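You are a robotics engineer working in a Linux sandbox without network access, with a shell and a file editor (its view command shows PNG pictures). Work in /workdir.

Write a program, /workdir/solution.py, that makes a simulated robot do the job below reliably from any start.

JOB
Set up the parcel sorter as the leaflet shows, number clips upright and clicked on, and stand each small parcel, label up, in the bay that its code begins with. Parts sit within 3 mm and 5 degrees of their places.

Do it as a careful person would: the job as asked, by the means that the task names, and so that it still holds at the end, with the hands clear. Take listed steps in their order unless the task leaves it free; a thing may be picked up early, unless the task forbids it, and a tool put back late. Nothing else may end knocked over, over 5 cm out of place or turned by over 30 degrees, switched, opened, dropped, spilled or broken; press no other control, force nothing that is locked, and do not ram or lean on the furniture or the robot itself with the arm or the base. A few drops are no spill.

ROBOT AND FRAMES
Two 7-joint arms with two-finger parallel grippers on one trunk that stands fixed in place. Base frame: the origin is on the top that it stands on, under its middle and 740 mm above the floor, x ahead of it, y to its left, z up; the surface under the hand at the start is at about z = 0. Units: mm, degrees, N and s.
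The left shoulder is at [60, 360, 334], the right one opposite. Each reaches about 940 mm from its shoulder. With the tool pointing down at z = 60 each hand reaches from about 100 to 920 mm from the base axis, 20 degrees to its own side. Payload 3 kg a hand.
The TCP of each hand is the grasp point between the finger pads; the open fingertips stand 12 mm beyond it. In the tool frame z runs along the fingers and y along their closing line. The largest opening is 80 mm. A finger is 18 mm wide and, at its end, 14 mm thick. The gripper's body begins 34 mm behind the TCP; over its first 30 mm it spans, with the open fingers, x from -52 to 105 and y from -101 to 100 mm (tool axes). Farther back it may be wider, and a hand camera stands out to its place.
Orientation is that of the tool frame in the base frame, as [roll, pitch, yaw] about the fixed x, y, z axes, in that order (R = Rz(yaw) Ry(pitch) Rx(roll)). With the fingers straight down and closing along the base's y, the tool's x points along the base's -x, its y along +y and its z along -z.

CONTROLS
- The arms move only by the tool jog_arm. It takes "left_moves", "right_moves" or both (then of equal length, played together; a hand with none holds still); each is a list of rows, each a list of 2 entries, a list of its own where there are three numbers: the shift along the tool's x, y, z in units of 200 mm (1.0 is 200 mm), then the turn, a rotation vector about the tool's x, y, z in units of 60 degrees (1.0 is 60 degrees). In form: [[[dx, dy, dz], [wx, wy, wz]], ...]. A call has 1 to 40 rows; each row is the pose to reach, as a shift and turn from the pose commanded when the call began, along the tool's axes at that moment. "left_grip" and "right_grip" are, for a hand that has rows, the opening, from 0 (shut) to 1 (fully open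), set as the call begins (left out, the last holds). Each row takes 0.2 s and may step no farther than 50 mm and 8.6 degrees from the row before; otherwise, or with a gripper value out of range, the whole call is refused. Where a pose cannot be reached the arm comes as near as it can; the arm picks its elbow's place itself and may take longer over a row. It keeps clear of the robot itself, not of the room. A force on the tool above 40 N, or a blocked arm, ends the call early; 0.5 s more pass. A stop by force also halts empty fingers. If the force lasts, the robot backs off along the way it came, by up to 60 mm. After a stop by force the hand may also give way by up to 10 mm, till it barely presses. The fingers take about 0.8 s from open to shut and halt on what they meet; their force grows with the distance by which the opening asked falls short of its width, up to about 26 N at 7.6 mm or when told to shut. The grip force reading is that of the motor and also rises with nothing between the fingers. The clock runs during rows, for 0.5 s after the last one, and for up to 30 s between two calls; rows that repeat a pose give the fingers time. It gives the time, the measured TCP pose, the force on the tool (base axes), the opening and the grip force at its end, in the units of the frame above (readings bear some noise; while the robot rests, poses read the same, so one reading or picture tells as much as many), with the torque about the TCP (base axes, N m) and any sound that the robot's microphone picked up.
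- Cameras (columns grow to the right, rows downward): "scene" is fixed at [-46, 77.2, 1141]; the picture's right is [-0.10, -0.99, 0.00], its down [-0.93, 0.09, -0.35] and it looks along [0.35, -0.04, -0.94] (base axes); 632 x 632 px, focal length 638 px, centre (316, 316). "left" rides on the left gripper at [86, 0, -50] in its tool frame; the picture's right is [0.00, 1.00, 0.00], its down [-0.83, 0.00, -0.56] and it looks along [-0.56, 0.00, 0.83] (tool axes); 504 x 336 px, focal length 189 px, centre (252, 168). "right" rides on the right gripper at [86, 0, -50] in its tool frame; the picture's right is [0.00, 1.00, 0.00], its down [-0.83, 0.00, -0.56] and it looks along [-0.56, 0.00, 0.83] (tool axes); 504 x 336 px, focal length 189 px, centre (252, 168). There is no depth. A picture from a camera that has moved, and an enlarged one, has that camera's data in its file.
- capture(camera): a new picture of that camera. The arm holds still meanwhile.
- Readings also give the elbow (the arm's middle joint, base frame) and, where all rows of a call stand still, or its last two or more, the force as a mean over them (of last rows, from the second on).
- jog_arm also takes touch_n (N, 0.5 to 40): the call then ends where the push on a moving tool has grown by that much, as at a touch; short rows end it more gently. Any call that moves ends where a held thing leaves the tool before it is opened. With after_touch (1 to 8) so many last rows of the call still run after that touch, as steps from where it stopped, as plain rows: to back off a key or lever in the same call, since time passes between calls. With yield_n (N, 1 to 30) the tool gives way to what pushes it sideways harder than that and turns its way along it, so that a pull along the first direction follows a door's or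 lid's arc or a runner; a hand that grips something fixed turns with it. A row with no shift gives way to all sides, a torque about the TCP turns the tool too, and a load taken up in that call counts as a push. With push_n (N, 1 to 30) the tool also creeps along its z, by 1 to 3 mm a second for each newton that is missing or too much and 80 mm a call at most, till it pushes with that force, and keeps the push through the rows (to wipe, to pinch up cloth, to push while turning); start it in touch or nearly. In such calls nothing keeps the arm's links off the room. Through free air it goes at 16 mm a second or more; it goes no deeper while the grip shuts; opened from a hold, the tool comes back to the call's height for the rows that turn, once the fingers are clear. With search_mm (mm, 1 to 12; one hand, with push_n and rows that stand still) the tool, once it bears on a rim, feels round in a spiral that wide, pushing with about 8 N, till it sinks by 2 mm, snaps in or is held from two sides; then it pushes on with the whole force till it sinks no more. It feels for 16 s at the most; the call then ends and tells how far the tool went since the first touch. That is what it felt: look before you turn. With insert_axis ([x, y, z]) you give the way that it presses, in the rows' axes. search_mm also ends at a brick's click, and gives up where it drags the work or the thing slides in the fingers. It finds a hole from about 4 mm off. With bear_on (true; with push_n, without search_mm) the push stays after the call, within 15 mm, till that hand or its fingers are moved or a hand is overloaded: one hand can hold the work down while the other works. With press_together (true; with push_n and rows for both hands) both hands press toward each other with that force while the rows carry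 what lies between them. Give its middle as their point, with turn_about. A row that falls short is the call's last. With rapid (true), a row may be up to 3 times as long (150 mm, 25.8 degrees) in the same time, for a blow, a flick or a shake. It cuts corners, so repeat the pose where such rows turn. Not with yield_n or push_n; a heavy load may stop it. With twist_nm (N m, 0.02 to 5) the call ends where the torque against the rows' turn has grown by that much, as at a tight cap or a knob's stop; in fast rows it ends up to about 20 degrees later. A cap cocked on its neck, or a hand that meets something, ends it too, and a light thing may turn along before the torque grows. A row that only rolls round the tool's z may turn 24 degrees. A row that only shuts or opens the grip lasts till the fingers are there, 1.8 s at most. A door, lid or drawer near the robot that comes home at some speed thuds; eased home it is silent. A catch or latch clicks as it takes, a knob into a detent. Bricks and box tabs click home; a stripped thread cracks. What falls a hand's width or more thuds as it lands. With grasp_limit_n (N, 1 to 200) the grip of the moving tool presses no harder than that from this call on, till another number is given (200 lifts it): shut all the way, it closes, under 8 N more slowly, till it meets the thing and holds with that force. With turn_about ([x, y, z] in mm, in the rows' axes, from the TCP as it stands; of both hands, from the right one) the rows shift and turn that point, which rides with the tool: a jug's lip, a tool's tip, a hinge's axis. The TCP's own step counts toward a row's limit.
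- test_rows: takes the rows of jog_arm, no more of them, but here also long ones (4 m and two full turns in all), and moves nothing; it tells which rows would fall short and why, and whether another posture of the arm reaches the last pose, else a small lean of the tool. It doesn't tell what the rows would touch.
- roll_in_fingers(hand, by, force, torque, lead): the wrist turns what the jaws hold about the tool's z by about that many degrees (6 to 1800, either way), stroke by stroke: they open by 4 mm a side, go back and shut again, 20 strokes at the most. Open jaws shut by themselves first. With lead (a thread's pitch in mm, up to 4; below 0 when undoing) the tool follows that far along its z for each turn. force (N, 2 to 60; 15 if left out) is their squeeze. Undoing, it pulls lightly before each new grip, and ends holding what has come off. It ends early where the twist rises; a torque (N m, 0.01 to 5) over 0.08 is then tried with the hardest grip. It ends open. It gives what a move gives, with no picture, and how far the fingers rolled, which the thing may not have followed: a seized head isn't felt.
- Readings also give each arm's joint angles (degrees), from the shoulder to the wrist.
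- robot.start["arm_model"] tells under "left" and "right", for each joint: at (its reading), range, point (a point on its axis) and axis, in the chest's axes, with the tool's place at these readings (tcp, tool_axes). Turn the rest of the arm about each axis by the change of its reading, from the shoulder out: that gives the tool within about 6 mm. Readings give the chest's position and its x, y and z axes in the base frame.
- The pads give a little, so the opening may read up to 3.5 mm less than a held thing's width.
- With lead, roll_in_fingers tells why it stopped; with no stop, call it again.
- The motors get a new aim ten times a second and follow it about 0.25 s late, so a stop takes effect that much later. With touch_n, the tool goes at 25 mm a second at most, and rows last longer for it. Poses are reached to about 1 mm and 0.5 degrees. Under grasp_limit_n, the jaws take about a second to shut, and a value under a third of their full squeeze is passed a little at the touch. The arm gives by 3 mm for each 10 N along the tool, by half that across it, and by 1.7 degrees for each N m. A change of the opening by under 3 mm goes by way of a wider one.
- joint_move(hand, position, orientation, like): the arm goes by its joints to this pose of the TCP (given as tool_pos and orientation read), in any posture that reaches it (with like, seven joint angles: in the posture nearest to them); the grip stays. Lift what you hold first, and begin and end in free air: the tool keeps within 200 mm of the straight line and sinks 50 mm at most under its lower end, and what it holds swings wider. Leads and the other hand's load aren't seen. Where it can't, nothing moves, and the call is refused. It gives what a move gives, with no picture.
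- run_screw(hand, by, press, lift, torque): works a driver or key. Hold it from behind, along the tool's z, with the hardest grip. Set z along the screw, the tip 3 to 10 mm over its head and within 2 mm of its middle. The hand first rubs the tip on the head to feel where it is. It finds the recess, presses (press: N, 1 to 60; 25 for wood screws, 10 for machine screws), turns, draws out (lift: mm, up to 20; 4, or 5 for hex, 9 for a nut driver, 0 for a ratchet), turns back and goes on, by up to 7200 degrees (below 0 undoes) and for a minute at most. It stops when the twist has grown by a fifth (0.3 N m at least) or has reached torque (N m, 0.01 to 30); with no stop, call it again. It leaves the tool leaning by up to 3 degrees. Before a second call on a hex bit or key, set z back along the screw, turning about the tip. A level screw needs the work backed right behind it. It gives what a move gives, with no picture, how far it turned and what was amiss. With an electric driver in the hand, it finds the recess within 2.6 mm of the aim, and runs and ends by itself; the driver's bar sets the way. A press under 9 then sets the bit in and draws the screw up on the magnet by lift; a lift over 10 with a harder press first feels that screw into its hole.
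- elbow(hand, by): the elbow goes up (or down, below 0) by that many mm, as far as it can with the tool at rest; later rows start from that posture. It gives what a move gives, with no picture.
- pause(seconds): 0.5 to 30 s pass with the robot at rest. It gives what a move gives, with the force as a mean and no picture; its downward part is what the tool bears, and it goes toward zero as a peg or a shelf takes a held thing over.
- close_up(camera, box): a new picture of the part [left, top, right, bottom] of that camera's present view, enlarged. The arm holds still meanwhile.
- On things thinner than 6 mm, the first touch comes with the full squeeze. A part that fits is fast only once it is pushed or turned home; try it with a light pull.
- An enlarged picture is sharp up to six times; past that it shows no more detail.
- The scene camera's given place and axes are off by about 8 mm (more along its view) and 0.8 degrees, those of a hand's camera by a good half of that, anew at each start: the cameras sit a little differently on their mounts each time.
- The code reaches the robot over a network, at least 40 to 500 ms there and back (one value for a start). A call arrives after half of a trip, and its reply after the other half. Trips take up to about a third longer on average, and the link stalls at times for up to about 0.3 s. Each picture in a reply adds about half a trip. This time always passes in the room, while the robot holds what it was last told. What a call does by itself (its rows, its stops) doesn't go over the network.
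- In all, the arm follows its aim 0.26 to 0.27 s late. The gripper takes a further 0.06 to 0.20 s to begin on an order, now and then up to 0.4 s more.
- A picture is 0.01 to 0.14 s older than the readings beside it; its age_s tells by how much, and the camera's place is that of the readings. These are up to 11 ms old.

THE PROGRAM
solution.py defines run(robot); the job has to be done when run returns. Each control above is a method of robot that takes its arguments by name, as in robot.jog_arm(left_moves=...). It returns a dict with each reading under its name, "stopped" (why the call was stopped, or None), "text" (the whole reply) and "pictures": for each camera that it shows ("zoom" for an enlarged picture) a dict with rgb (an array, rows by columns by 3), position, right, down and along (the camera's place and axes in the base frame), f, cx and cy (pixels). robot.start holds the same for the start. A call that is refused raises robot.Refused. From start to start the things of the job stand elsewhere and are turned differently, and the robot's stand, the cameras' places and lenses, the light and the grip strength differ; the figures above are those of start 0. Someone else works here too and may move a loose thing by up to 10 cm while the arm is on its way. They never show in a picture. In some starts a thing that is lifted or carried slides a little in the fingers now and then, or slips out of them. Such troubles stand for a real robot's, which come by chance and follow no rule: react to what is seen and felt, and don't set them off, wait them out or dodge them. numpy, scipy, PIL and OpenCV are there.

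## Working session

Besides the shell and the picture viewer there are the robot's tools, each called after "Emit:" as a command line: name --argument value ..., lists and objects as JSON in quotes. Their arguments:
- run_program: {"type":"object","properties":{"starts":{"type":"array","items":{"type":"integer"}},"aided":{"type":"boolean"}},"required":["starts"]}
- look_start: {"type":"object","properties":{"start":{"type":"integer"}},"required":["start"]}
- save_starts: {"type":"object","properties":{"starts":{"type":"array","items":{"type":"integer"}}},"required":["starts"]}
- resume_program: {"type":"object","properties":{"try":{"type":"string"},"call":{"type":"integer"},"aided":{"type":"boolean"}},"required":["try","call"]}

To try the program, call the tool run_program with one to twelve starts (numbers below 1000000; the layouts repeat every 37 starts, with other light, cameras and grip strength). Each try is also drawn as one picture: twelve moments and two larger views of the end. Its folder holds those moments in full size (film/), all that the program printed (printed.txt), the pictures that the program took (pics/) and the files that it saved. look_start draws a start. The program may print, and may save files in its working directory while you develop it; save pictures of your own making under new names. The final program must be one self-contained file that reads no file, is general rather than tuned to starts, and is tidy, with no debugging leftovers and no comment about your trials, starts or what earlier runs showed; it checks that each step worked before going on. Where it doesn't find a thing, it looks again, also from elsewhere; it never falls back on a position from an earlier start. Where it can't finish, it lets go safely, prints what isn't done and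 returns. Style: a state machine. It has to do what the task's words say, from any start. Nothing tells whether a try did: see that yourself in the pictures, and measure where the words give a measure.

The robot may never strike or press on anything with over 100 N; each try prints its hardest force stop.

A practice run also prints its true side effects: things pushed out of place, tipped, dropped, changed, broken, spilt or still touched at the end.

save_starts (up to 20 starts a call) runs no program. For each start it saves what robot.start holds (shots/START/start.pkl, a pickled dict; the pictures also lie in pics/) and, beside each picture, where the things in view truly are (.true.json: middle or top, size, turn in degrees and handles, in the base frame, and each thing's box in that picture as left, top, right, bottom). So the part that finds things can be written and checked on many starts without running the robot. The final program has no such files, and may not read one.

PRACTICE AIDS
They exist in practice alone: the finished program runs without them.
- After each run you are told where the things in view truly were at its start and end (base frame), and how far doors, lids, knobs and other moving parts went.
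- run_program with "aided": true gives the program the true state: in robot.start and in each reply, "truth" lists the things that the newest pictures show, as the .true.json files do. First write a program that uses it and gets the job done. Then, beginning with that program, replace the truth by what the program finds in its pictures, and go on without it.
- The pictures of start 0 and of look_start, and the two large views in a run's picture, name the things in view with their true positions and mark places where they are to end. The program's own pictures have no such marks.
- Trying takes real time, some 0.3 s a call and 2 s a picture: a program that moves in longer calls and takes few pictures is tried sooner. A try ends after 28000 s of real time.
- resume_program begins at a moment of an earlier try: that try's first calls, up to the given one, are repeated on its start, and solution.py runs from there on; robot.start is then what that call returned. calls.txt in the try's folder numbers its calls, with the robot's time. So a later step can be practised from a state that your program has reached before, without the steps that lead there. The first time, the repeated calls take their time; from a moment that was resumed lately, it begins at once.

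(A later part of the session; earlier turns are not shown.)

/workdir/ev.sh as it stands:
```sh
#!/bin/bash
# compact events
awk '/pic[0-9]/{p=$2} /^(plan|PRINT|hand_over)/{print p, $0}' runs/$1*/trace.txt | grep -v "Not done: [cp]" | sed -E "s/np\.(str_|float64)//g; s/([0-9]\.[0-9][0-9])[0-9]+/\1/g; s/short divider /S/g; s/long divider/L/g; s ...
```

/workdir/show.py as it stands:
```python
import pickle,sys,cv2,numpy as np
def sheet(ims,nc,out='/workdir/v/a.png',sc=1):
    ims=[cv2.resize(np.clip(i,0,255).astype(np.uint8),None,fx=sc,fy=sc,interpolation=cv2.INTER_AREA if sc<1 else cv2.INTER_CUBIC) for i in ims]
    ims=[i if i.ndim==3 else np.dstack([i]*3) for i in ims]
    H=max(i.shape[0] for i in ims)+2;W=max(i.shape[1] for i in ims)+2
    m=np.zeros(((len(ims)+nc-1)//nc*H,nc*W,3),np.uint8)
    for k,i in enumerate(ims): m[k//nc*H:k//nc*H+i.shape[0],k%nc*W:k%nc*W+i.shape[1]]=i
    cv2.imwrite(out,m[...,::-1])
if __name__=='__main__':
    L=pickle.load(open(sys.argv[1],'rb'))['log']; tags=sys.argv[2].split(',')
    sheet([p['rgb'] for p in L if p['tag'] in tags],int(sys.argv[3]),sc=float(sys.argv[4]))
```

```bash
cd /workdir && cat src/i_eyes.py; cat dev_e.py data.py; ./ev.sh 049_start222 | tail -30
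```

```text
# ---------------------------------------------------------------------------- looking

# Places to look at for loose parts, in the tray's frame; the likeliest come first.
ZONES = [(120, 370), (-30, 100), (0, -430), (-30, -170), (260, -380), (260, 330), (-150, 420), (-100, -680),
         (200, -680), (-220, -200), (-220, 150), (120, 0)]
SIDES = ((0, 85), (45, 50), (-45, 50), (135, 50), (-135, 50))  # headings and slopes of the looks at a fallen part
TRAY_SPREAD, MOUNT_SPREAD = (20, 20, 2), (4, 4, 5, 0.5, 0.5, 0.5)  # how far off they may be before calibration


class Eyes:
    """Finds things with the hands' cameras and notes them in the world."""

    def __init__(self, mover):
        self.mover, self.navigator, self.world, self.hands = mover, mover.navigator, mover.world, mover.hands
        self.tray_pictures = []

    def wide_picture(self, hand):
        picture = hand.photograph()
        gains = picture.white_balance()
        picture.rgb *= np.float32(gains)
        hand.balance = hand.balance * gains
        return picture

    def find_tray(self):
        edges = tray_edges()
        for y, heading in ((-145, 0), (200, 0), (-450, 0), (-145, 60), (200, -60), (-450, 60)):
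            hand = self.mover.overlook(np.array([300, y, 0]), 560, heading)
            if hand is None:
                continue
            picture = self.wide_picture(hand)
            poses = [flat(300, y, 0, yaw) for yaw in ((-4, 0, 4) if heading == 0 else range(-20, 21, 4))]
            for at in edges.only(*edges.groups, every=2).scan([picture], poses, lattice(110, 420, 4), 3.2, keep=1):
                at = edges.settle([picture], at, 8)
                if sum(score > SURE for score in edges.agreement(picture, at).values()) >= 5:
                    self.world.tray = at
                    self.tray_pictures.append(picture)
                    return
        raise Setback("the tray is not to be seen")

    def photograph_tray(self, hand):
        """Takes pictures of the tray's digits from the sides that tell most about camera and tray."""
        tray = self.world.tray
        digits = np.array([(*xy, FLOOR) for xy in BAYS.values()])

        def information(viewpoint):
            def pixels(numbers):
                view = hand.view_from(hand.arm.tool(viewpoint.joints), twist(numbers[3:]))
                return view.project(apply(tray @ flat(*numbers[:2], 0, numbers[2]), digits))

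            seen = pixels(np.zeros(9))
            slopes = np.array([(pixels(step / 100) - seen)[hand.view.clear(seen)].ravel() * 100 for step in np.eye(9)])
            return slopes @ slopes.T / 0.1 ** 2

        gains = {viewpoint: information(viewpoint) for y, distance in itertools.product((-130, 0, 130), (240, 420))
                 for viewpoint in self.navigator.viewpoints(hand, apply(tray, (0, y, 0)), distance, slopes=(85, 60))}
        known = np.diag(np.array(TRAY_SPREAD + MOUNT_SPREAD, float) ** -2)
        for count in range(4):
            viewpoint = self.mover.visit(gains, lambda v: 0.15 * v.strain - np.linalg.slogdet(known + gains[v])[1])
            if viewpoint is None:
                raise Setback(f"the {hand.name} camera cannot be brought over the tray")
            known = known + gains.pop(viewpoint)
            if count == 0:
                self.wide_picture(hand)
            self.tray_pictures.append(hand.photograph(apply(tray, corners((120, 260, 12)))))

    def calibrate(self):
        """Works out how the cameras sit on their mounts, and where exactly the tray is."""
        edges, start = tray_edges(), self.world.tray

        def unpack(numbers):
            mounts = {hand: twist(numbers[3 + 6 * k:9 + 6 * k]) for k, hand in enumerate(self.hands)}
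            return start @ flat(numbers[0], numbers[1], 0, numbers[2]), mounts

        def place(numbers, picture):
            tray, mounts = unpack(numbers)
            return picture.camera @ inverse(picture.stated @ mounts[picture.hand]) @ tray

        numbers = edges.align(self.tray_pictures, place, TRAY_SPREAD + MOUNT_SPREAD * 2, 14)
        scores = [s for p in self.tray_pictures for s in edges.agreement(p, place(numbers, p)).values()]
        if np.median(scores) < 0.85:
            raise Setback("the pictures of the tray do not agree")
        self.world.tray, mounts = unpack(numbers)
        for hand in self.hands:
            hand.mount = mounts[hand]

    def find_leaflet(self):
        edges, expected = leaflet_edges(), self.world.tray @ flat(215, 0, 0)
        poses = [expected @ flat(0, 0, 0, yaw) for yaw in range(-14, 15, 2)]
        for heading in (0, 50, -50):
            hand = self.mover.overlook(apply(expected, (30, 0, 60)), 480, heading, slope=70)
            if hand is None:
                continue
            picture = self.wide_picture(hand)
            for at in edges.scan([picture], poses, lattice(60, 110, 4), 3.5):
                at = edges.settle([picture], at, 6)
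                if sum(score > 0.8 for score in edges.agreement(picture, at).values()) >= 2:
                    self.world.leaflet = at
                    return
        raise Setback("the leaflet is not to be seen")

    def find_stored(self, hand, parts):
        """Looks for dividers in their holders."""
        expected = [self.world.tray @ part.stored for part in parts]
        picture = hand.photograph(np.vstack([apply(at, corners(part.size + 50)) for at, part in zip(expected, parts)]))
        for part, near in zip(parts, expected):
            edges = part_edges(part).only("rim", "ends")
            poses = [near @ flat(0, 0, 0, yaw) for yaw in (-2, 0, 2)]
            for at in edges.scan([picture], poses, lattice(16, 16, 2), 2, keep=1):
                at = edges.settle([picture], at, 3)
                if belief(part, picture, at) > SURE:
                    part.pose = in_groove(near, at)

    def explained(self, picture, pixel, fallen=None):
        """Whether a pixel shows a known part, the leaflet, the other kit or a wall. A fallen part may lie on another."""
        world, known = self.world, Obstacles()
        for block in OTHER_KIT_BLOCKS + WALL_BLOCKS:
            known.add(world.tray, *block)
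        for part in world.parts:
            if part.pose is not None and not part.is_divider and (fallen is None or part.number == fallen.number):
                known.add_box(part.pose, part.size)
        if world.leaflet is not None:
            depth, width, height = LEAFLET_SIZE
            known.add(world.leaflet, 10, depth, 10 - width / 2, width / 2 - 10, height, LEAFLET_LEAN)
        sight = np.array([picture.at_height(pixel, height) for height in range(12, 280, 6)])
        return known.clearance(sight) < 1

    def patches(self, picture, number, fallen=None):
        """Where, about, a picture shows a number's colour that nothing known accounts for; the largest come first."""
        for pixel, area in sorted(colour_spots(picture, number), key=lambda spot: -spot[1]):
            middle = picture.at_height(pixel, 35)
            if 130 < area / picture.scale(pose(middle)) ** 2 < 9000 and not self.explained(picture, pixel, fallen):
                yield middle

    def search(self, hand):
        """Looks for all missing clips and parcels, standing upright, from where the hand is."""
        wide = self.wide_picture(hand)
        for number in COLOURS:
            for middle in self.patches(wide, number):
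                missing = [p for p in self.world.parts if p.pose is None and p.number == number and not p.is_divider]
                if missing:
                    zoom = hand.photograph(middle + corners((150, 150, 30)))
                    self.identify(zoom, zoom.project(middle), missing)

    def identify(self, zoom, pixel, parts):
        spots = [spot for spot in colour_spots(zoom, parts[0].number) if norm(spot[0] - pixel) < 50]
        if spots:
            pixel = max(spots, key=lambda spot: spot[1])[0]
        for part in parts:
            at, score = recognise(part, zoom, pixel)
            if score > SURE and "digit" in part_edges(part).agreement(zoom, at):
                part.pose = at
                return

    def examine(self, part, near):
        """Looks from several sides at a part that may have fallen over, and notes its pose if the pictures agree."""
        pictures, spots = [], []
        for heading, slope in SIDES:
            hand = self.mover.overlook(near, 280, heading, slope)
            patches = hand and self.patches(hand.photograph(near + corners((170, 170, 60))), part.number, part)
            middle = next((patch for patch in patches or () if norm(patch - near) < 80), None)
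            if middle is not None:
                pictures.append(hand.photograph(middle + corners(np.full(3, 1.5 * max(part.size)))))
                spots.append(pictures[-1].project(middle))
        if len(pictures) > 1:
            part.pose = still_upright(part, pictures, spots)
            if part.pose is None:
                part.pose = reconstruct(part, pictures, spots)

    def survey(self):
        """Looks at zones of the bench until all parts are found."""
        world = self.world
        for zone in ZONES:
            if all(part.pose is not None for part in world.parts):
                return
            hand = self.mover.overlook(apply(world.tray, (*zone, 0)), 520)
            if hand is None:
                continue
            for kind in ("short divider", "long divider"):
                parts = [part for part in world.parts if part.kind == kind and part.pose is None]
                if parts and norm(parts[0].stored[:2, 3] - zone) < 230:
                    self.find_stored(hand, parts)
            self.search(hand)

    def find_divider(self, part):
        """Looks for a divider from several sides: at its last place, at its holder, in the tray and round the holder."""
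        tray, home = self.world.tray, self.world.tray @ part.stored
        around = [apply(home, shift) for shift in lattice(170, 170, 170) if shift.any()]
        for near in [part.last_place] * (part.last_place is not None) + [home[:3, 3], tray[:3, 3], *around]:
            distance, area = 330 + part.size[X] / 4, near + corners((part.size[X] + 100, part.size[X] + 100, 0))
            hands = (self.mover.overlook(near, distance, heading + 20 * part.setbacks, slope) for heading, slope in SIDES)
            pictures = [hand.photograph(area) for hand in hands if hand]
            for picture, other in itertools.product(pictures, self.world.parts):
                if other.pose is not None and other.is_divider:
                    picture.blank(apply(other.pose, corners(other.size + 1)))
            for find in (standing_divider, lying_divider) if len(pictures) > 1 else ():
                at = find(part, pictures, near)
                if at is not None:
                    part.pose = in_groove(home, at) if find is standing_divider else at
                    return

    def find_again(self, part):
        """Looks for a clip or parcel round its last place first, then all over the bench from other sides."""
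        tray, examined = self.world.tray, []
        looks = [(part.last_place, heading) for heading in (0, 90, -90) if part.last_place is not None]
        looks += [(apply(tray, (*zone, 0)), (70, -70, 0)[part.setbacks % 3]) for zone in ZONES]
        for place, heading in looks:
            hand = part.pose is None and self.mover.overlook(place, 400, heading)
            if hand:
                for near in sorted(self.patches(self.wide_picture(hand), part.number, part), key=lambda at: norm(at - place)):
                    if part.pose is None and all(norm(near - other) > 45 for other in examined):
                        examined.append(near)
                        self.examine(part, near)

    def measure(self, parts):
        """Measures parts anew from above; a part that no view bears out is forgotten."""
        missed = []
        for heading in (0, 90, -90):
            hand = parts and self.mover.overlook(np.mean([part.pose[:3, 3] for part in parts], 0), 400, heading)
            if hand:
                parts = missed = [part for part in parts if not self.confirm(hand, part)]
        for part in missed:
            part.forget(part.pose)

    def recheck(self, place):
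        """Measures the loose parts round a place where something went amiss."""
        self.measure([part for part in self.world.parts
                      if not part.done and part.pose is not None and norm(part.pose[:2, 3] - place[:2]) < 190])

    def confirm(self, hand, part):
        """Tells whether the hand's camera shows the part close to its pose, and refines that."""
        picture = hand.photograph(apply(part.pose, corners(part.size + 16)))
        seen = right_way_round(part, picture, marks(part, part.pose).settle([picture], part.pose, 5))
        if part.is_divider and part.upright:  # its slots hold it more exactly than its rim shows it
            return (marks(part, seen).agreement(picture, seen).get("rim", 0) > 0.35
                    and np.abs(untwist(inverse(part.pose) @ seen)[[1, 5]]).max() < 5)
        sure = belief(part, picture, seen) > SURE
        part.pose = seen if sure else part.pose
        return sure

    def held_pose(self, hand, expected):
        """Where the picture shows the held part in the tool's frame. A divider is edge-on, and shows nothing."""
        part, tool = hand.part, hand.tool
        if part.is_divider:
            return expected
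        picture = hand.photograph(apply(tool @ expected, corners(part.size + 24)))
        level = tool @ pose(rotation=turn(Y, np.degrees(np.arctan2(-tool[Z, X], -tool[Z, Z]))))
        edges = marks(part, tool @ expected)
        free = 1 if "digit" in edges.agreement(picture, tool @ expected) else 0.001  # else it can only sink
        swivel = free * (2 if part.kind == "parcel" else 0.25)

        def place(six, _=None):
            return level @ twist(six) @ inverse(level) @ tool @ expected

        for reach in (4, 10):
            at = place(edges.align([picture], place, (reach * free, 0.7, reach, 1, reach * swivel, 1), reach))
            if belief(part, picture, at) > SURE:
                return inverse(tool) @ at
        return expected

    @staticmethod
    def print_moved(hand, before, after):
        """Whether the held part's print has moved in the picture; its outline alone changes with the background."""
        points = part_edges(hand.part).only("digit", "label").rows[:, 0]
        sight = apply(before, points) - hand.lens[:3, 3]
        moves = (apply(after, points) - apply(before, points)) * IN_GRIP[:3]
        return np.mean(norm(np.cross(moves, sight), axis=1) / norm(sight, axis=1)) > 1




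def _plate_drops(N,T=1500):
    put=Skills.put; R=[]; choose=Job.choose
    def dropping(self,stance,goal,final):
        hand=stance.hand; part=hand.part; W=self.world
        if not R: R.append(np.random.default_rng(int(abs(hand.tool[:3,3].sum())*100))); R.append(R[0].integers(1,5))
        r=R[0]
        if final and part.is_divider and getattr(part,'dropped',0)<N[part.number>0] and part.number in (0,R[1]):
            part.dropped=getattr(part,'dropped',0)+1
            if r.random()<0.25: self.mover.go(stance)
            elif part.dropped==1: hand.jog(raised(hand.aim,-r.uniform(0,35)))
            else:
                for yaw in (0,180):
                    f=self.mover.navigator.posture(hand,[raised(W.tray@W.parts[r.integers(4) if part.number else 4].stored@flat(0,0,0,yaw)@inverse(hand.held),r.uniform(45,90))],W.obstacles([part]),8)
                    if f: self.mover.go(Viewpoint(hand,0,0,*f)); break
                else: self.mover.go(stance)
            at=hand.aim@hand.held
            hand.jog(at@pose((r.uniform(-5,5),r.choice((-1,1))*r.uniform(3,12),0),turn(Z,r.normal(0,3))@turn(Y,r.normal(0,4))@turn(X,r.normal(0,6)))@inverse(hand.held))
            hand.part=None; hand.grip(80,hold=8); part.forget(hand.tool); part.setbacks=0
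            raise Slip(f'{part} DROPPED')
        return put(self,stance,goal,final)
    Skills.put=dropping
    def limited(self):
        for p in self.world.parts[5:]: p.setbacks=99
        for p in self.world.parts[:5]:
            if p.setbacks>3: p.setbacks=99
        if self.hands[0].readings['t']>T or all(p.done or p.setbacks>50 for p in self.world.parts):
            del self.world.parts[5:]; return None
        return choose(self)
    Job.choose=limited
_plate_drops((1,2),1100)
from core import *
import pickle,glob,types
np.set_printoptions(precision=2,suppress=True,linewidth=170)
def runs(pat='runs/012_*'): 
    for d in sorted(glob.glob(pat)): yield d,pickle.load(open(d+'/log.pkl','rb'))
def named(D,n): return [t for t in D['truth'] if t['name']==n]
def tpose(t): return flat(*t['centre'],t['yaw'])
def rect(pic,T,w,h,k):
    g=np.stack(np.meshgrid(np.arange(-w/2,w/2,k),-np.arange(-h/2,h/2,k),[0]),-1)[:,:,0]
    uv=pic.project(g@T[:3,:3].T+T[:3,3]).astype(np.float32); return cv2.remap(pic.rgb,uv[...,0],uv[...,1],cv2.INTER_CUBIC)
def mk(p,mount=np.eye(4),bal=(1,1,1)):
    f=apply(p['tool'],finger_points(p['width'])); return Picture(p,types.SimpleNamespace(mount=mount,balance=bal),(f[::2],f[1::2]))
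def draw(pic,E,at,col=(255,0,255),im=None):
    im=np.clip(pic.rgb*(.6+.4*pic.free[...,None]),0,255).astype(np.uint8).copy() if im is None else im
    for u,v in pic.project(apply(at,E.facing(pic,at)[1])):
        if 0<=u<im.shape[1]-1 and 0<=v<im.shape[0]-1: im[int(v+.5),int(u+.5)]=col
    return im
def load(run):
    d=glob.glob('/workdir/runs/*'+run)[-1] if not run.startswith('runs') else run
    return pickle.load(open(d+'/log.pkl','rb'))
def pic(D,i):
    q=dict(D['pics'][i]); q['rgb']=cv2.imdecode(q['rgb'],1); p=mk(q,q['mount'],q['balance']); p.q=q; return p
class Fake:
    def __init__(s,D):
        s.start=dict(D['start']); s.start['pictures']=pickle.load(open('/workdir/shots/0/start.pkl','rb'))['pictures']
        z=pickle.load(open('/workdir/shots/0/start.pkl','rb'))
        for k in z:
            if k.startswith(('left_','right_')): s.start[k]=z[k]
def jobof(D,w=0):
    job=Job(Fake(D)); W=job.world; W.tray,W.leaflet,P=D['worlds'][w]; W.surveyed=True
    for p,a in zip(W.parts,P): p.pose=a
    return job
pic27 plan S1 -> TS1 right grasp P[ 0. 0. 12.][180. 0. 180.] cost 0.7 pick 0.5 open 17 put 0.0 open 13 
pic29 plan S2 -> TS2 right grasp P[ 0. 0. 12.][180. 0. 180.] cost 0.7 pick 0.3 open 17 put 0.1 open 13 
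pic31 plan S3 -> TS3 right grasp P[ 0. 0. 12.][180. 0. 180.] cost 2.0 pick 1.4 open 17 put 0.0 open 13 
pic32 S3 DROPPED.
pic39 NOTE [331.6 -3.9 44.9 -26.9 0.8 172.7] {ends: 0.63, rim: 0.61}
pic39 plan S3 -> TS3 right grasp P[ 0. 0. 12.][180. 0. 180.] cost 1.8 pick 1.1 open 23 put 0.0 open 13 
pic40 S3 DROPPED.
pic47 NOTE [329.4 28.6 13.2 1.6 -15.6 9.6] {ends: 0.63, rim: 0.17}
pic47 NOTE [327.6 11.6 29.3 -87.9 -19.7 -5.9] {notch: 0.64, shape: 0.61}
pic47 plan S4 -> TS4 left grasp P[25. 0. 18.][180. -15. 180.] cost 6.5 pick 5.7 open 23 put 0.3 open 13 
pic49 plan S3 -> TS3 left grasp P[ 66. -11. 0.][-90. 0. 0.] cost 8.2 pick 5.2 open 41 put 0.1 open 80 
pic50 hand_over TS3 left grasp P[ 66. -11. 0.][-90. 0. 0.] cost 8.2 pick 5.2 open 41 put 0.1 open 80 
pic51 plan L -> TL right grasp P[ 0. 0. 12.][180. 0. 180.] cost 1.5 pick 1.4 open 23 put 0.0 open 13 
pic52 L DROPPED.
pic59 NOTE [314.7 55.4 41.1 0. -0. 92.4] {ends: 0.64, rim: 0.63}
pic59 plan L -> TL right grasp P[ 0. 0. 12.][180. 0. 180.] cost 0.1 pick 0.1 open 23 put 0.0 open 13 
pic61 off
pic61 calls 384 pics 62 t 516.8
```

```bash
cd /workdir && cat src/g_looks.py src/f_edges.py; cat pv.py; python pv.py 049_start223 35,36,37,38,39,40 3 0.8
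```

```text
# ---------------------------------------------------------------------------- what the things look like

# Outlines of the bold digits on tray, clips and labels: x, y, x, y ... for a height of 200.
DIGITS = {
    1: [(-11, 100, -61, 67, -61, 36, -13, 66, -13, -70, -62, -70, -62, -100, 73, -100, 73, -70, 27, -70, 27, 100)],
    2: [(-37, 95, -64, 68, -69, 46, -29, 44, -22, 62, -3, 71, 15, 66, 24, 45, 17, 25, -35, -22, -60, -52, -70, -72,
         -70, -99, 69, -99, 69, -67, -23, -67, -4, -42, 32, -14, 54, 10, 66, 42, 60, 74, 44, 92, 21, 101, -14, 102)],
    3: [(-9, 104, -40, 95, -63, 75, -69, 49, -32, 45, -23, 66, -5, 72, 17, 66, 23, 45, 14, 25, -24, 19, -24, -13,
         12, -16, 27, -35, 24, -57, -1, -68, -23, -61, -34, -41, -74, -45, -66, -73, -50, -90, -26, -99, 14, -101,
         48, -89, 68, -60, 71, -37, 62, -15, 29, 4, 57, 22, 65, 48, 59, 76, 44, 92, 21, 102)],
    4: [(53, 100, 8, 100, -76, -29, -76, -59, 14, -59, 14, -100, 53, -100, 53, -59, 79, -59, 79, -30, 53, -30),
        (14, 62, 14, -30, -42, -30)],
    5: [(-58, 100, -65, -10, -29, -12, -13, 0, 5, 1, 23, -10, 31, -33, 17, -63, -7, -68, -33, -46, -71, -50, -53, -84,
         -28, -97, 9, -100, 49, -85, 67, -61, 73, -32, 67, -3, 48, 23, 13, 35, -24, 27, -22, 70, 58, 70, 58, 100)],
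    6: [(-12, 102, -51, 76, -65, 46, -70, 13, -70, -25, -63, -59, -47, -82, -22, -98, 12, -102, 36, -95, 57, -78,
         69, -50, 70, -23, 58, 9, 29, 28, -2, 29, -30, 12, -26, 43, -19, 59, -3, 70, 18, 65, 27, 50, 63, 59, 53, 83,
         16, 103), (-8, -2, 18, -6, 29, -31, 22, -61, 3, -70, -21, -57, -28, -26)]}

# Colours, at an exposure that shows the bench as BENCH.
BENCH, WHITE, INK, CARD, PAPER = (135, 135, 135), (232, 232, 235), (50, 48, 45), (135, 112, 68), (165, 160, 152)
COLOURS = {1: (185, 50, 48), 2: (215, 108, 35), 3: (205, 173, 35), 4: (50, 133, 70), 5: (45, 90, 178), 6: (108, 60, 155)}
BAND = (4.4, 21.9)  # from a parcel's end
LEVELS = (0, FLOOR, WALL_TOP)  # on which a part can lie flat
SURE = 0.62  # the least agreement at which a thing counts as seen


def rectangle(x0, x1, y0, y1):
    return [(x0, y0), (x1, y0), (x1, y1), (x0, y1)]


def tray_edges():
    edges = Edges()
    for number, (x, y) in BAYS.items():
        edges.digit(str(number), flat(x, y, FLOOR, -90), number, 36.7, contrast(BENCH, INK) * 0.8)
    return edges


def leaflet_edges():
    """The leaflet's three darkest drawings, and the rim of its sheet."""
    edges, sheet = Edges(1.5), pose(rotation=turn(Y, -LEAFLET_LEAN) @ turn(Z, -90))
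    drawings = {"tray": [(-195, 201), (-117, 181), (-104, 213), (-182, 230)], "above": rectangle(110.4, 192.5, 46, 86.5),
                "sorter": [(6, 66), (83, 46.5), (96, 79), (19, 97)]}
    for group, polygon in drawings.items():
        edges.outline(group, sheet, polygon, contrast(INK, PAPER), 6)
    edges.outline("sheet", sheet, rectangle(-210, 210, 0, 297), contrast(PAPER, BENCH), 20)
    return edges


@lru_cache(None)
def part_edges(part):
    edges, (length, width, height) = Edges(1.8 if part.kind == "parcel" else 0.6), part.size
    top = pose((0, 0, height / 2))
    if part.kind == "clip":
        colour = COLOURS[part.number]
        edges.silhouette("shape", part.size, 2, contrast(np.multiply(colour, 0.8), BENCH), 2)
        edges.digit("digit", top, part.number, 13.2, contrast(INK if part.number in (2, 3) else WHITE, colour))
    elif part.kind == "parcel":
        edges.silhouette("shape", part.size, 3, contrast(np.multiply(CARD, 0.7), BENCH), 6)
        edges.outline("label", top @ pose((11.15, 0.2, -0.4)), rectangle(-28, 28, -18, 18), contrast(WHITE, CARD), 4)
        edges.digit("digit", top @ pose((-8.05, 1.55, -0.4)), part.number, 13.2, contrast(INK, WHITE))
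        for quarter, (x, way) in itertools.product((-1, 0, 1), zip(BAND, (-1, 1))):
            face = turn(X, 90 * quarter)
            _, across, out = np.abs(face.T @ part.size) / 2
            a, b = (face @ (x - length / 2, end * way * (across - 3), out - 0.7) for end in (-1, 1))
            edges.line("band", a, b, face[:, Z], contrast(COLOURS[part.number], CARD), 5)
    else:
        spans = [(-length / 2, -3.1), (3.1, length / 2)] if part.kind == "short divider" else [(-length / 2, length / 2)]
        change = contrast(WHITE, np.add(WHITE, BENCH) / 2)
        for x0, x1 in spans:
            ring = apply(top, np.c_[rectangle(x0, x1, -width / 2, width / 2), np.zeros(4)])
            for a, b in (ring[:2], ring[2:]):
                edges.line("rim", a, b, top[:3, Z], change, 4)
            for a, b, way in ((ring[1], ring[2], 1), (ring[3], ring[0], -1)):
                edges.line("ends", a + (b - a) * 0.15, b - (b - a) * 0.15, top[:3, Z], change, 0.8, (way * 0.01, 0, 0))
        edges.silhouette("shape", part.size, 0.4, change, length / 24)
        notches = [(0, 0)] if part.kind == "short divider" else [(x, -height / 2) for x in SLOTS]
        for (x, z), face in itertools.product(notches, turn(Z, (0, 180)) @ turn(X, 90)):
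            ring = np.c_[rectangle(x - 3.1, x + 3.1, z, z + height / 2), np.full(4, width / 2)] @ face.T
            for a, b in (ring[1:3], ring[::-3]):
                edges.line("notch", a, b, face[:, Z], -change, 3)
    return edges


def belief(part, picture, at):
    """How well a picture bears out that the part is at this pose."""
    agreement = part_edges(part).agreement(picture, at)
    if at[Z, Z] < 0.9:  # the print of a fallen part lies in the shade
        return 0.15 + np.mean([agreement[group] for group in ("shape", "band") if group in agreement] or [0.0])
    scores = [score for group, score in agreement.items() if not part.is_divider or group in ("rim", "ends")] or [0.0]
    if part.kind == "parcel" and "digit" in agreement:  # glare on a parcel's top can wipe out all but the print
        return (2 * agreement["digit"] + np.mean(scores)) / 3 - 0.15
    return (np.mean(scores) + min(scores)) / 2


def marks(part, at):
    """The outlines that tell most exactly where a part is; parcels are dented and bulge."""
    edges = part_edges(part)
    if part.is_divider:
        return edges.only("rim") if at[Z, Z] > 0.9 else edges.only("shape", "notch")
    return edges.only("label", "digit", "band") if part.kind == "parcel" and at[Z, Z] > 0.9 else edges


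def right_way_round(part, picture, at):
    """The pose, or for a clip half a turn from it, whichever its digit bears out better."""
    if part.kind != "clip" or at[Z, Z] < 0.9:
        return at
    edges = part_edges(part)
    turned = edges.settle([picture], at @ flat(0, 0, 0, 180), 2)
    gain = edges.agreement(picture, turned).get("digit", 0) - edges.agreement(picture, at).get("digit", 1)
    return turned if gain > 0.03 else at


def colour_spots(picture, number):
    """Middles and areas (in pixels) of the patches that have the colour of a number."""
    hue, saturation, value = np.moveaxis(cv2.cvtColor(picture.rgb, cv2.COLOR_RGB2HSV), -1, 0)
    own_hue, own_saturation, _ = cv2.cvtColor(np.float32([[COLOURS[number]]]), cv2.COLOR_RGB2HSV)[0, 0]
    warm = number in (2, 3)  # these two are near the colour of cardboard and wood
    mask = (np.abs((hue - own_hue + 180) % 360 - 180) < (7.5 if warm else 18)) & (value > 25) & (picture.free > 0)
    mask &= saturation > own_saturation * (0.7 if warm else 0.5)
    _, _, stats, middles = cv2.connectedComponentsWithStats(cv2.dilate(mask.astype(np.uint8), np.ones((3, 3))))
    return list(zip(middles[1:], stats[1:, cv2.CC_STAT_AREA]))


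def band_middle(part):
    """The middle of a parcel's band, or of a clip, in the part's frame."""
    return np.array([np.mean(BAND) - part.size[X] / 2 if part.kind == "parcel" else 0, 0, 0])


def recognise(part, picture, spot, level=0.0):
    """The likeliest upright pose of a clip or parcel whose colour shows at a pixel, and the belief in it."""
    edges, parcel = part_edges(part), part.kind == "parcel"
    coarse = edges.only("shape", "label", "band", every=2)
    gap, slack, yaws = (3, 24, range(0, 360, 8)) if parcel else (2, 10, range(0, 180, 12))
    middle = picture.at_height(spot, level + 0.8 * part.size[Z])
    poses = [resting(part, rotation, *(middle - rotation @ band_middle(part))[:2], level) for rotation in turn(Z, yaws)]
    found = []
    for at in coarse.scan([picture], poses, lattice(slack, slack, gap), gap, keep=2):
        at = edges.settle([picture], coarse.settle([picture], at, 2 * gap), gap)
        found.append(right_way_round(part, picture, at))
    return max(((at, belief(part, picture, at)) for at in found), key=lambda entry: entry[1])


def still_upright(part, pictures, spots):
    """The pose of a clip or parcel that most pictures show standing on the table or the tray, or None."""
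    def support(at):
        return np.median([belief(part, picture, at) * ("digit" in part_edges(part).agreement(picture, at))
                          for picture in pictures])

    rough = [recognise(part, pictures[0], spots[0], level)[0] for level in LEVELS]
    best = max((marks(part, at).settle(pictures, at, 4) for at in rough), key=support)
    return best if support(best) > SURE + 0.08 else None


def fallen_poses(part, pictures, spots):
    """Poses of every lean and turn at which the part's colour would show at these pixels."""
    eyes = np.array([picture.camera[:3, 3] for picture in pictures])
    rays = np.array([picture.ray(spot) for picture, spot in zip(pictures, spots)])
    rays /= norm(rays, axis=1, keepdims=True)
    across, parcel = np.eye(3) - rays[:, :, None] * rays[:, None], part.kind == "parcel"
    for up in box_surface((-2, -2, -2 * parcel), (2, 2, 2), 1):
        if np.abs(up).max() < 2:
            continue
        for rotation in turn(Z, range(0, 360, 12)) @ Rotation.align_vectors([(0, 0, 1)], [up])[0].as_matrix():
            areas = -rays @ rotation / part.size
            if parcel:  # the band runs over the top and the two long sides
                areas = np.clip(areas, (0, -1, 0), (0, 1, 1))
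            shown = band_middle(part) + part.size / 2 * areas / (np.abs(areas).sum(1, keepdims=True) + 1e-9)
            misses = np.einsum("nij,nj->i", across, eyes - shown @ rotation.T)
            yield pose(np.linalg.lstsq(across.sum(0), misses, rcond=None)[0], rotation)


def evidence(edges, pictures, at):
    """By group: a good match speaks for the pose, a poor one against it, and one out of sight does neither."""
    agreements = [edges.agreement(picture, at) for picture in pictures]
    return {group: np.mean([a.get(group, 0.35) - 0.35 for a in agreements]) for group in np.unique(edges.groups)}


def reconstruct(part, pictures, spots):
    """The likeliest pose of a clip or parcel that may lie anyhow, or None if the pictures do not bear any out."""
    edges, parcel = part_edges(part), part.kind == "parcel"
    coarse, gap, found = edges.only("shape", "band", every=2), 4 if parcel else 2, []
    shifts = np.array(list(itertools.product(range(-2, 3), repeat=3))) * gap
    for rough in coarse.scan(pictures, fallen_poses(part, pictures, spots), shifts, gap, keep=4):
        rough = coarse.settle(pictures, rough, 2.5 * gap, ANYHOW)
        for roll, yaw in itertools.product(range(0, 360, 90), (0, 180)[:2 - parcel]):
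            at = edges.settle(pictures, rough @ pose(rotation=turn(X, roll) @ turn(Z, yaw)), gap, ANYHOW)
            levels = [laid_flat(part, at, level) for level in LEVELS]
            level = min(levels, key=lambda level: difference(at, level)[0])
            lies_flat = np.less(difference(at, level), (3.5, 5 if parcel else 9)).all()
            found.append((edges.settle(pictures, level, gap) if lies_flat else at, lies_flat))
    best, _ = max(found, key=lambda entry: sum(evidence(edges, pictures, entry[0]).values()) + 0.05 * entry[1])
    scores = evidence(edges, pictures, best)
    return best if scores["shape"] > 0.1 and sum(scores.values()) > 0.25 else None



def in_groove(groove, at):
    """The pose of a divider, made exact if it is in a holder's groove."""
    along, across, up = apply(inverse(groove), at[:3, 3])
    held = max(abs(across), abs(up)) < 6 and abs(groove[:3, Y] @ at[:3, X]) < 0.05 and abs(at[Z, X]) < 0.03
    return groove @ pose((along * (abs(along) > 1.5), 0, 0)) if held else at


def divider_sightings(part, edges, pictures, near, rolls, gap):
    """Rough poses of a divider round a place: the first picture, from above, gives the line of sight, and all the height."""
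    eye, step = pictures[0].camera[:3, 3], 200 * gap / part.size[X]
    poses = [pose((*near[:2], 25), turn(Z, yaw) @ turn(X, roll)) for yaw in np.arange(0, 180, step) for roll in rolls[:2]]
    for seen in edges.scan(pictures[:1], poses, lattice(100, 100, 1.3 * gap), gap):
        sight = (eye - seen[:3, 3]) / (eye[Z] - seen[Z, 3])
        shifts = np.array([sight * up + seen[:3, X] * along for up in range(-22, 40, 3) for along in (-5, 0, 5)])
        poses = [pose(seen[:3, 3], turn(Z, yaw_of(seen)) @ turn(Y, k * step) @ turn(X, roll)) for k in range(-5, 6) for roll in rolls]
        yield from edges.scan(pictures, poses, shifts, gap, keep=2)


def lying_divider(part, pictures, near):
    """The pose of a divider that shows one of its faces from above, or None."""
    edges, found = part_edges(part).only("shape", "notch"), []
    for at in divider_sightings(part, edges.only("shape", every=2), pictures, near, (90, 45, 30, 60, 75, 105, 120, 135, 150), 3):
        at = edges.only("shape").settle(pictures, at, 6, ANYHOW)
        found += [edges.settle(pictures, at @ pose(rotation=turn(X, roll)), 2, ANYHOW) for roll in (0, 180)]
    best = max(found, key=lambda at: sum(evidence(edges, pictures, at).values()))
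    scores = evidence(edges, pictures, best)
    note(untwist(best),scores)
    return best if scores["shape"] > 0.35 and sum(scores.values()) > 0.5 else None


def standing_divider(part, pictures, near):
    """The pose of a divider that stands on its edge, or None."""
    edges, found = part_edges(part).only("rim", "ends"), []
    for at in divider_sightings(part, edges.only("rim", "ends", every=3), pictures, near, (0,), 2):
        found.append(at @ twist(edges.align(pictures, lambda six, _: at @ twist(six), (20, 20, 20, 0.01, 5, 20), 5)))
    best = max(found, key=lambda at: sum(evidence(edges, pictures, at).values()))
    scores = evidence(edges, pictures, best)
    note(untwist(best),scores)
    return best if scores["rim"] > 0.4 and sum(scores.values()) > 0.85 else None

# ---------------------------------------------------------------------------- matching outlines to pictures

# Turns red, green and blue into brightness and two (magnified) measures of colour.
OPPONENT = np.array([[1, 1, 1], [4.2, -4.2, 0], [2.4, 2.4, -4.8]], np.float32).T
# How far a pose may be off in its shifts and turns, if it is known to be level and if not.
LEVEL, ANYHOW = (20, 20, 0.01, 0.01, 0.01, 20), (20,) * 6


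def contrast(inside, outside):
    """How two colours differ, whatever the exposure."""
    inside, outside = np.asarray(inside, np.float32), np.asarray(outside, np.float32)
    return (inside - outside) @ OPPONENT / ((inside + outside).sum(-1, keepdims=True) + 20)


def likeness(seen, expected):
    """1 where a contrast is as expected, 0 where there is none and -1 where it is reversed."""
    size = norm(expected, axis=-1)
    return (seen * expected).sum(-1) / (size * np.maximum(norm(seen, axis=-1), size / 2))


class Edges:
    """Samples of a thing's outlines, in named groups. Seen from outside, the inside is on an edge's left."""

    def __init__(self, play=0.6):
        self.play = play  # how far the real outlines may stray from these
        self.rows, self.groups = np.zeros((0, 5, 3)), np.zeros(0, "U16")

    def line(self, group, a, b, normal, change, step, beyond=(0, 0, 0)):
        length = norm(b - a)
        count = max(1, round(length / step))
        rows = [(a + (b - a) * (k + 0.5) / count, (b - a) / length, normal, beyond, change) for k in range(count)]
        self.rows, self.groups = np.concatenate([self.rows, rows]), np.r_[self.groups, [group] * count]

    def outline(self, group, frame, polygon, change, step):
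        """A closed outline in the frame's xy plane."""
        points = apply(frame, np.c_[polygon, np.zeros(len(polygon))])
        for a, b in zip(points, np.roll(points, -1, 0)):
            self.line(group, a, b, frame[:3, Z], change, step)

    def digit(self, group, frame, number, height, change):
        for polygon in DIGITS[number]:
            self.outline(group, frame, np.reshape(polygon, (-1, 2)) * height / 200, change, height / 5)

    def silhouette(self, group, size, rounding, change, step):
        """The rounded edges of a box; each counts only where its other face is turned away."""
        for normal, beyond in itertools.product(np.r_[np.eye(3), -np.eye(3)], repeat=2):
            along = np.cross(normal, beyond)
            if along.any():
                a, b = ((normal + beyond + end * along) * (size / 2 - rounding) for end in (-1, 1))
                self.line(group, a, b, normal, change, step, beyond * rounding)

    def only(self, *groups, every=1):
        part, keep = Edges(self.play), np.isin(self.groups, groups)
        part.rows, part.groups = self.rows[keep][::every], self.groups[keep][::every]
        return part

    def facing(self, picture, at):
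        """For the samples that face the camera: their indices, points and inward directions in the picture."""
        points, along, normal, beyond, _ = self.rows.transpose(1, 0, 2)
        sight = apply(inverse(at), picture.camera[:3, 3]) - points
        sight /= norm(sight, axis=1, keepdims=True)
        least = np.where(beyond.any(1), 0, 0.2)
        index = np.flatnonzero(((sight * normal).sum(1) > least) & ((sight * beyond).sum(1) <= 0))
        outward = np.cross(along, sight)
        points = points + outward * (norm(beyond, axis=1) / (norm(outward, axis=1) + 1e-9))[:, None]
        pixels = picture.project(apply(at, points[index]))
        tangent = picture.project(apply(at, points[index] + 0.1 * along[index])) - pixels
        return index, points[index], tangent[:, ::-1] * (1, -1) / (norm(tangent, axis=1, keepdims=True) + 1e-9)

    def profiles(self, picture, at, reach, gap):
        """The contrast across each visible sample, at whole pixels up to reach on either side of it."""
        samples = self.facing(picture, at)
        index, points, inward = (column[picture.shows(apply(at, samples[1]))] for column in samples)
        steps = np.arange(-reach - gap, reach + gap + 1)
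        colours = picture.colours(picture.project(apply(at, points))[:, None] + inward[:, None] * steps[:, None])
        return index, points, inward, contrast(colours[:, 2 * gap:], colours[:, :-2 * gap])

    def agreement(self, picture, at):
        """For each group that is mostly in view, how well the picture bears it out."""
        play, fine, gap = (int(np.clip(round(mm * picture.scale(at)), 1, 8)) for mm in (self.play, 0.5, 0.8))
        index, _, _, seen = self.profiles(picture, at, play, gap)
        scores = likeness(seen, self.rows[index, 4:])
        groups, facing = self.groups[index], self.groups[self.facing(picture, at)[0]]
        scores = np.where(groups == "digit", scores[:, play - fine:play + fine + 1].max(1), scores.max(1))
        return {group: scores[groups == group].mean() for group in np.unique(groups)
                if (groups == group).sum() > 0.3 * (facing == group).sum()}

    def match(self, picture, at, shifts, gap):
        """How well a picture bears out a pose at each of these shifts; gap is the slack in mm."""
        index, points, inward = self.facing(picture, at)
        if not len(index):
            return np.zeros(len(shifts))
        pixels = picture.project(apply(at, points) + shifts[:, None])
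        across = inward * gap * picture.scale(at)
        seen = contrast(picture.colours(pixels + across), picture.colours(pixels - across))
        return (likeness(seen, self.rows[index, 4].astype(np.float32)) * picture.clear(pixels)).mean(1)

    def scan(self, pictures, poses, shifts, gap, keep=3):
        """The poses that match best when each is tried at each shift."""
        found = []
        for at in poses:
            scores = sum(self.match(picture, at, shifts, gap) for picture in pictures)
            found.append((scores.max(), shifted(at, shifts[scores.argmax()])))
        chosen = []
        for _, at in sorted(found, key=lambda entry: -entry[0]):
            if len(chosen) < keep and all(max(difference(at, other)) > 20 for other in chosen):
                chosen.append(at)
        return chosen

    def align(self, pictures, place, spread, reach):
        """The numbers for which place(numbers, picture) lays the outlines on the pictures' edges.

        They are expected within spread of zero; edges are sought up to reach (mm) away.
        """
        spread = np.asarray(spread, float)
        numbers = np.zeros(len(spread))
        for share in (1, 0.7, 0.45, 0.3, 0.15, 0.1):
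            slopes, misses, weights, plays = [], [], [], []
            for picture in pictures:
                at = place(numbers, picture)
                span = max(2, int(np.ceil(reach * share * picture.scale(at))))
                index, points, inward, seen = self.profiles(picture, at, span + 1, 1 + (picture.scale(at) > 1.5))
                expected = self.rows[index, 4:]
                response = (seen * expected).sum(-1) / (expected ** 2).sum(-1)
                steps = np.arange(-span, span + 1)
                best = 1 + (response[:, 1:-1] * (1 - 0.5 * (steps / span) ** 2)).argmax(1)
                before, peak, after = (response[np.arange(len(best)), best + k] for k in (-1, 0, 1))
                vertex = (after - before) / np.maximum(2 * (2 * peak - before - after), 1e-6)
                misses.append(best - span - 1 + np.clip(vertex, -1, 1))
                weights.append(np.clip(peak * 4, 0, 1) ** 2)
                plays.append(np.full(len(index), max(0.6, span / 4)))
                nudged = np.array([place(numbers + step, picture) for step in np.eye(len(spread)) * 0.01])
                moves = picture.project(apply(nudged, points)) - picture.project(apply(at, points))
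                slopes.append((moves * inward).sum(-1).T / 0.01)
            slopes, misses, weights, plays = map(np.concatenate, (slopes, misses, weights, plays))
            step = np.zeros(len(spread))
            for slack in (4, 2, 1, 1):
                trust = weights / ((slack * plays) ** 2 + (misses - slopes @ step) ** 2)
                step = np.linalg.solve(slopes.T * trust @ slopes + np.diag(spread ** -2.0),
                                       slopes.T * trust @ misses - numbers / spread ** 2)
            numbers += step
        return numbers

    def settle(self, pictures, at, reach, spread=LEVEL):
        """A pose refined by a shift and a turn along the base's axes."""
        def place(six, _=None):
            return shifted(twist(six) @ pose(rotation=at[:3, :3]), at[:3, 3])

        return place(self.align(pictures, place, spread, reach))


import sys
from data import *
from show import sheet
D=load(sys.argv[1]); sheet([cv2.putText(pic(D,int(i)).rgb.clip(0,255).astype(np.uint8),i,(5,20),0,.7,(255,0,255),2) for i in sys.argv[2].split(',')],int(sys.argv[3]) if len(sys.argv)>3 else 3,sc=float(sys.argv[4]) if len(sys.argv)>4 else 1)
```

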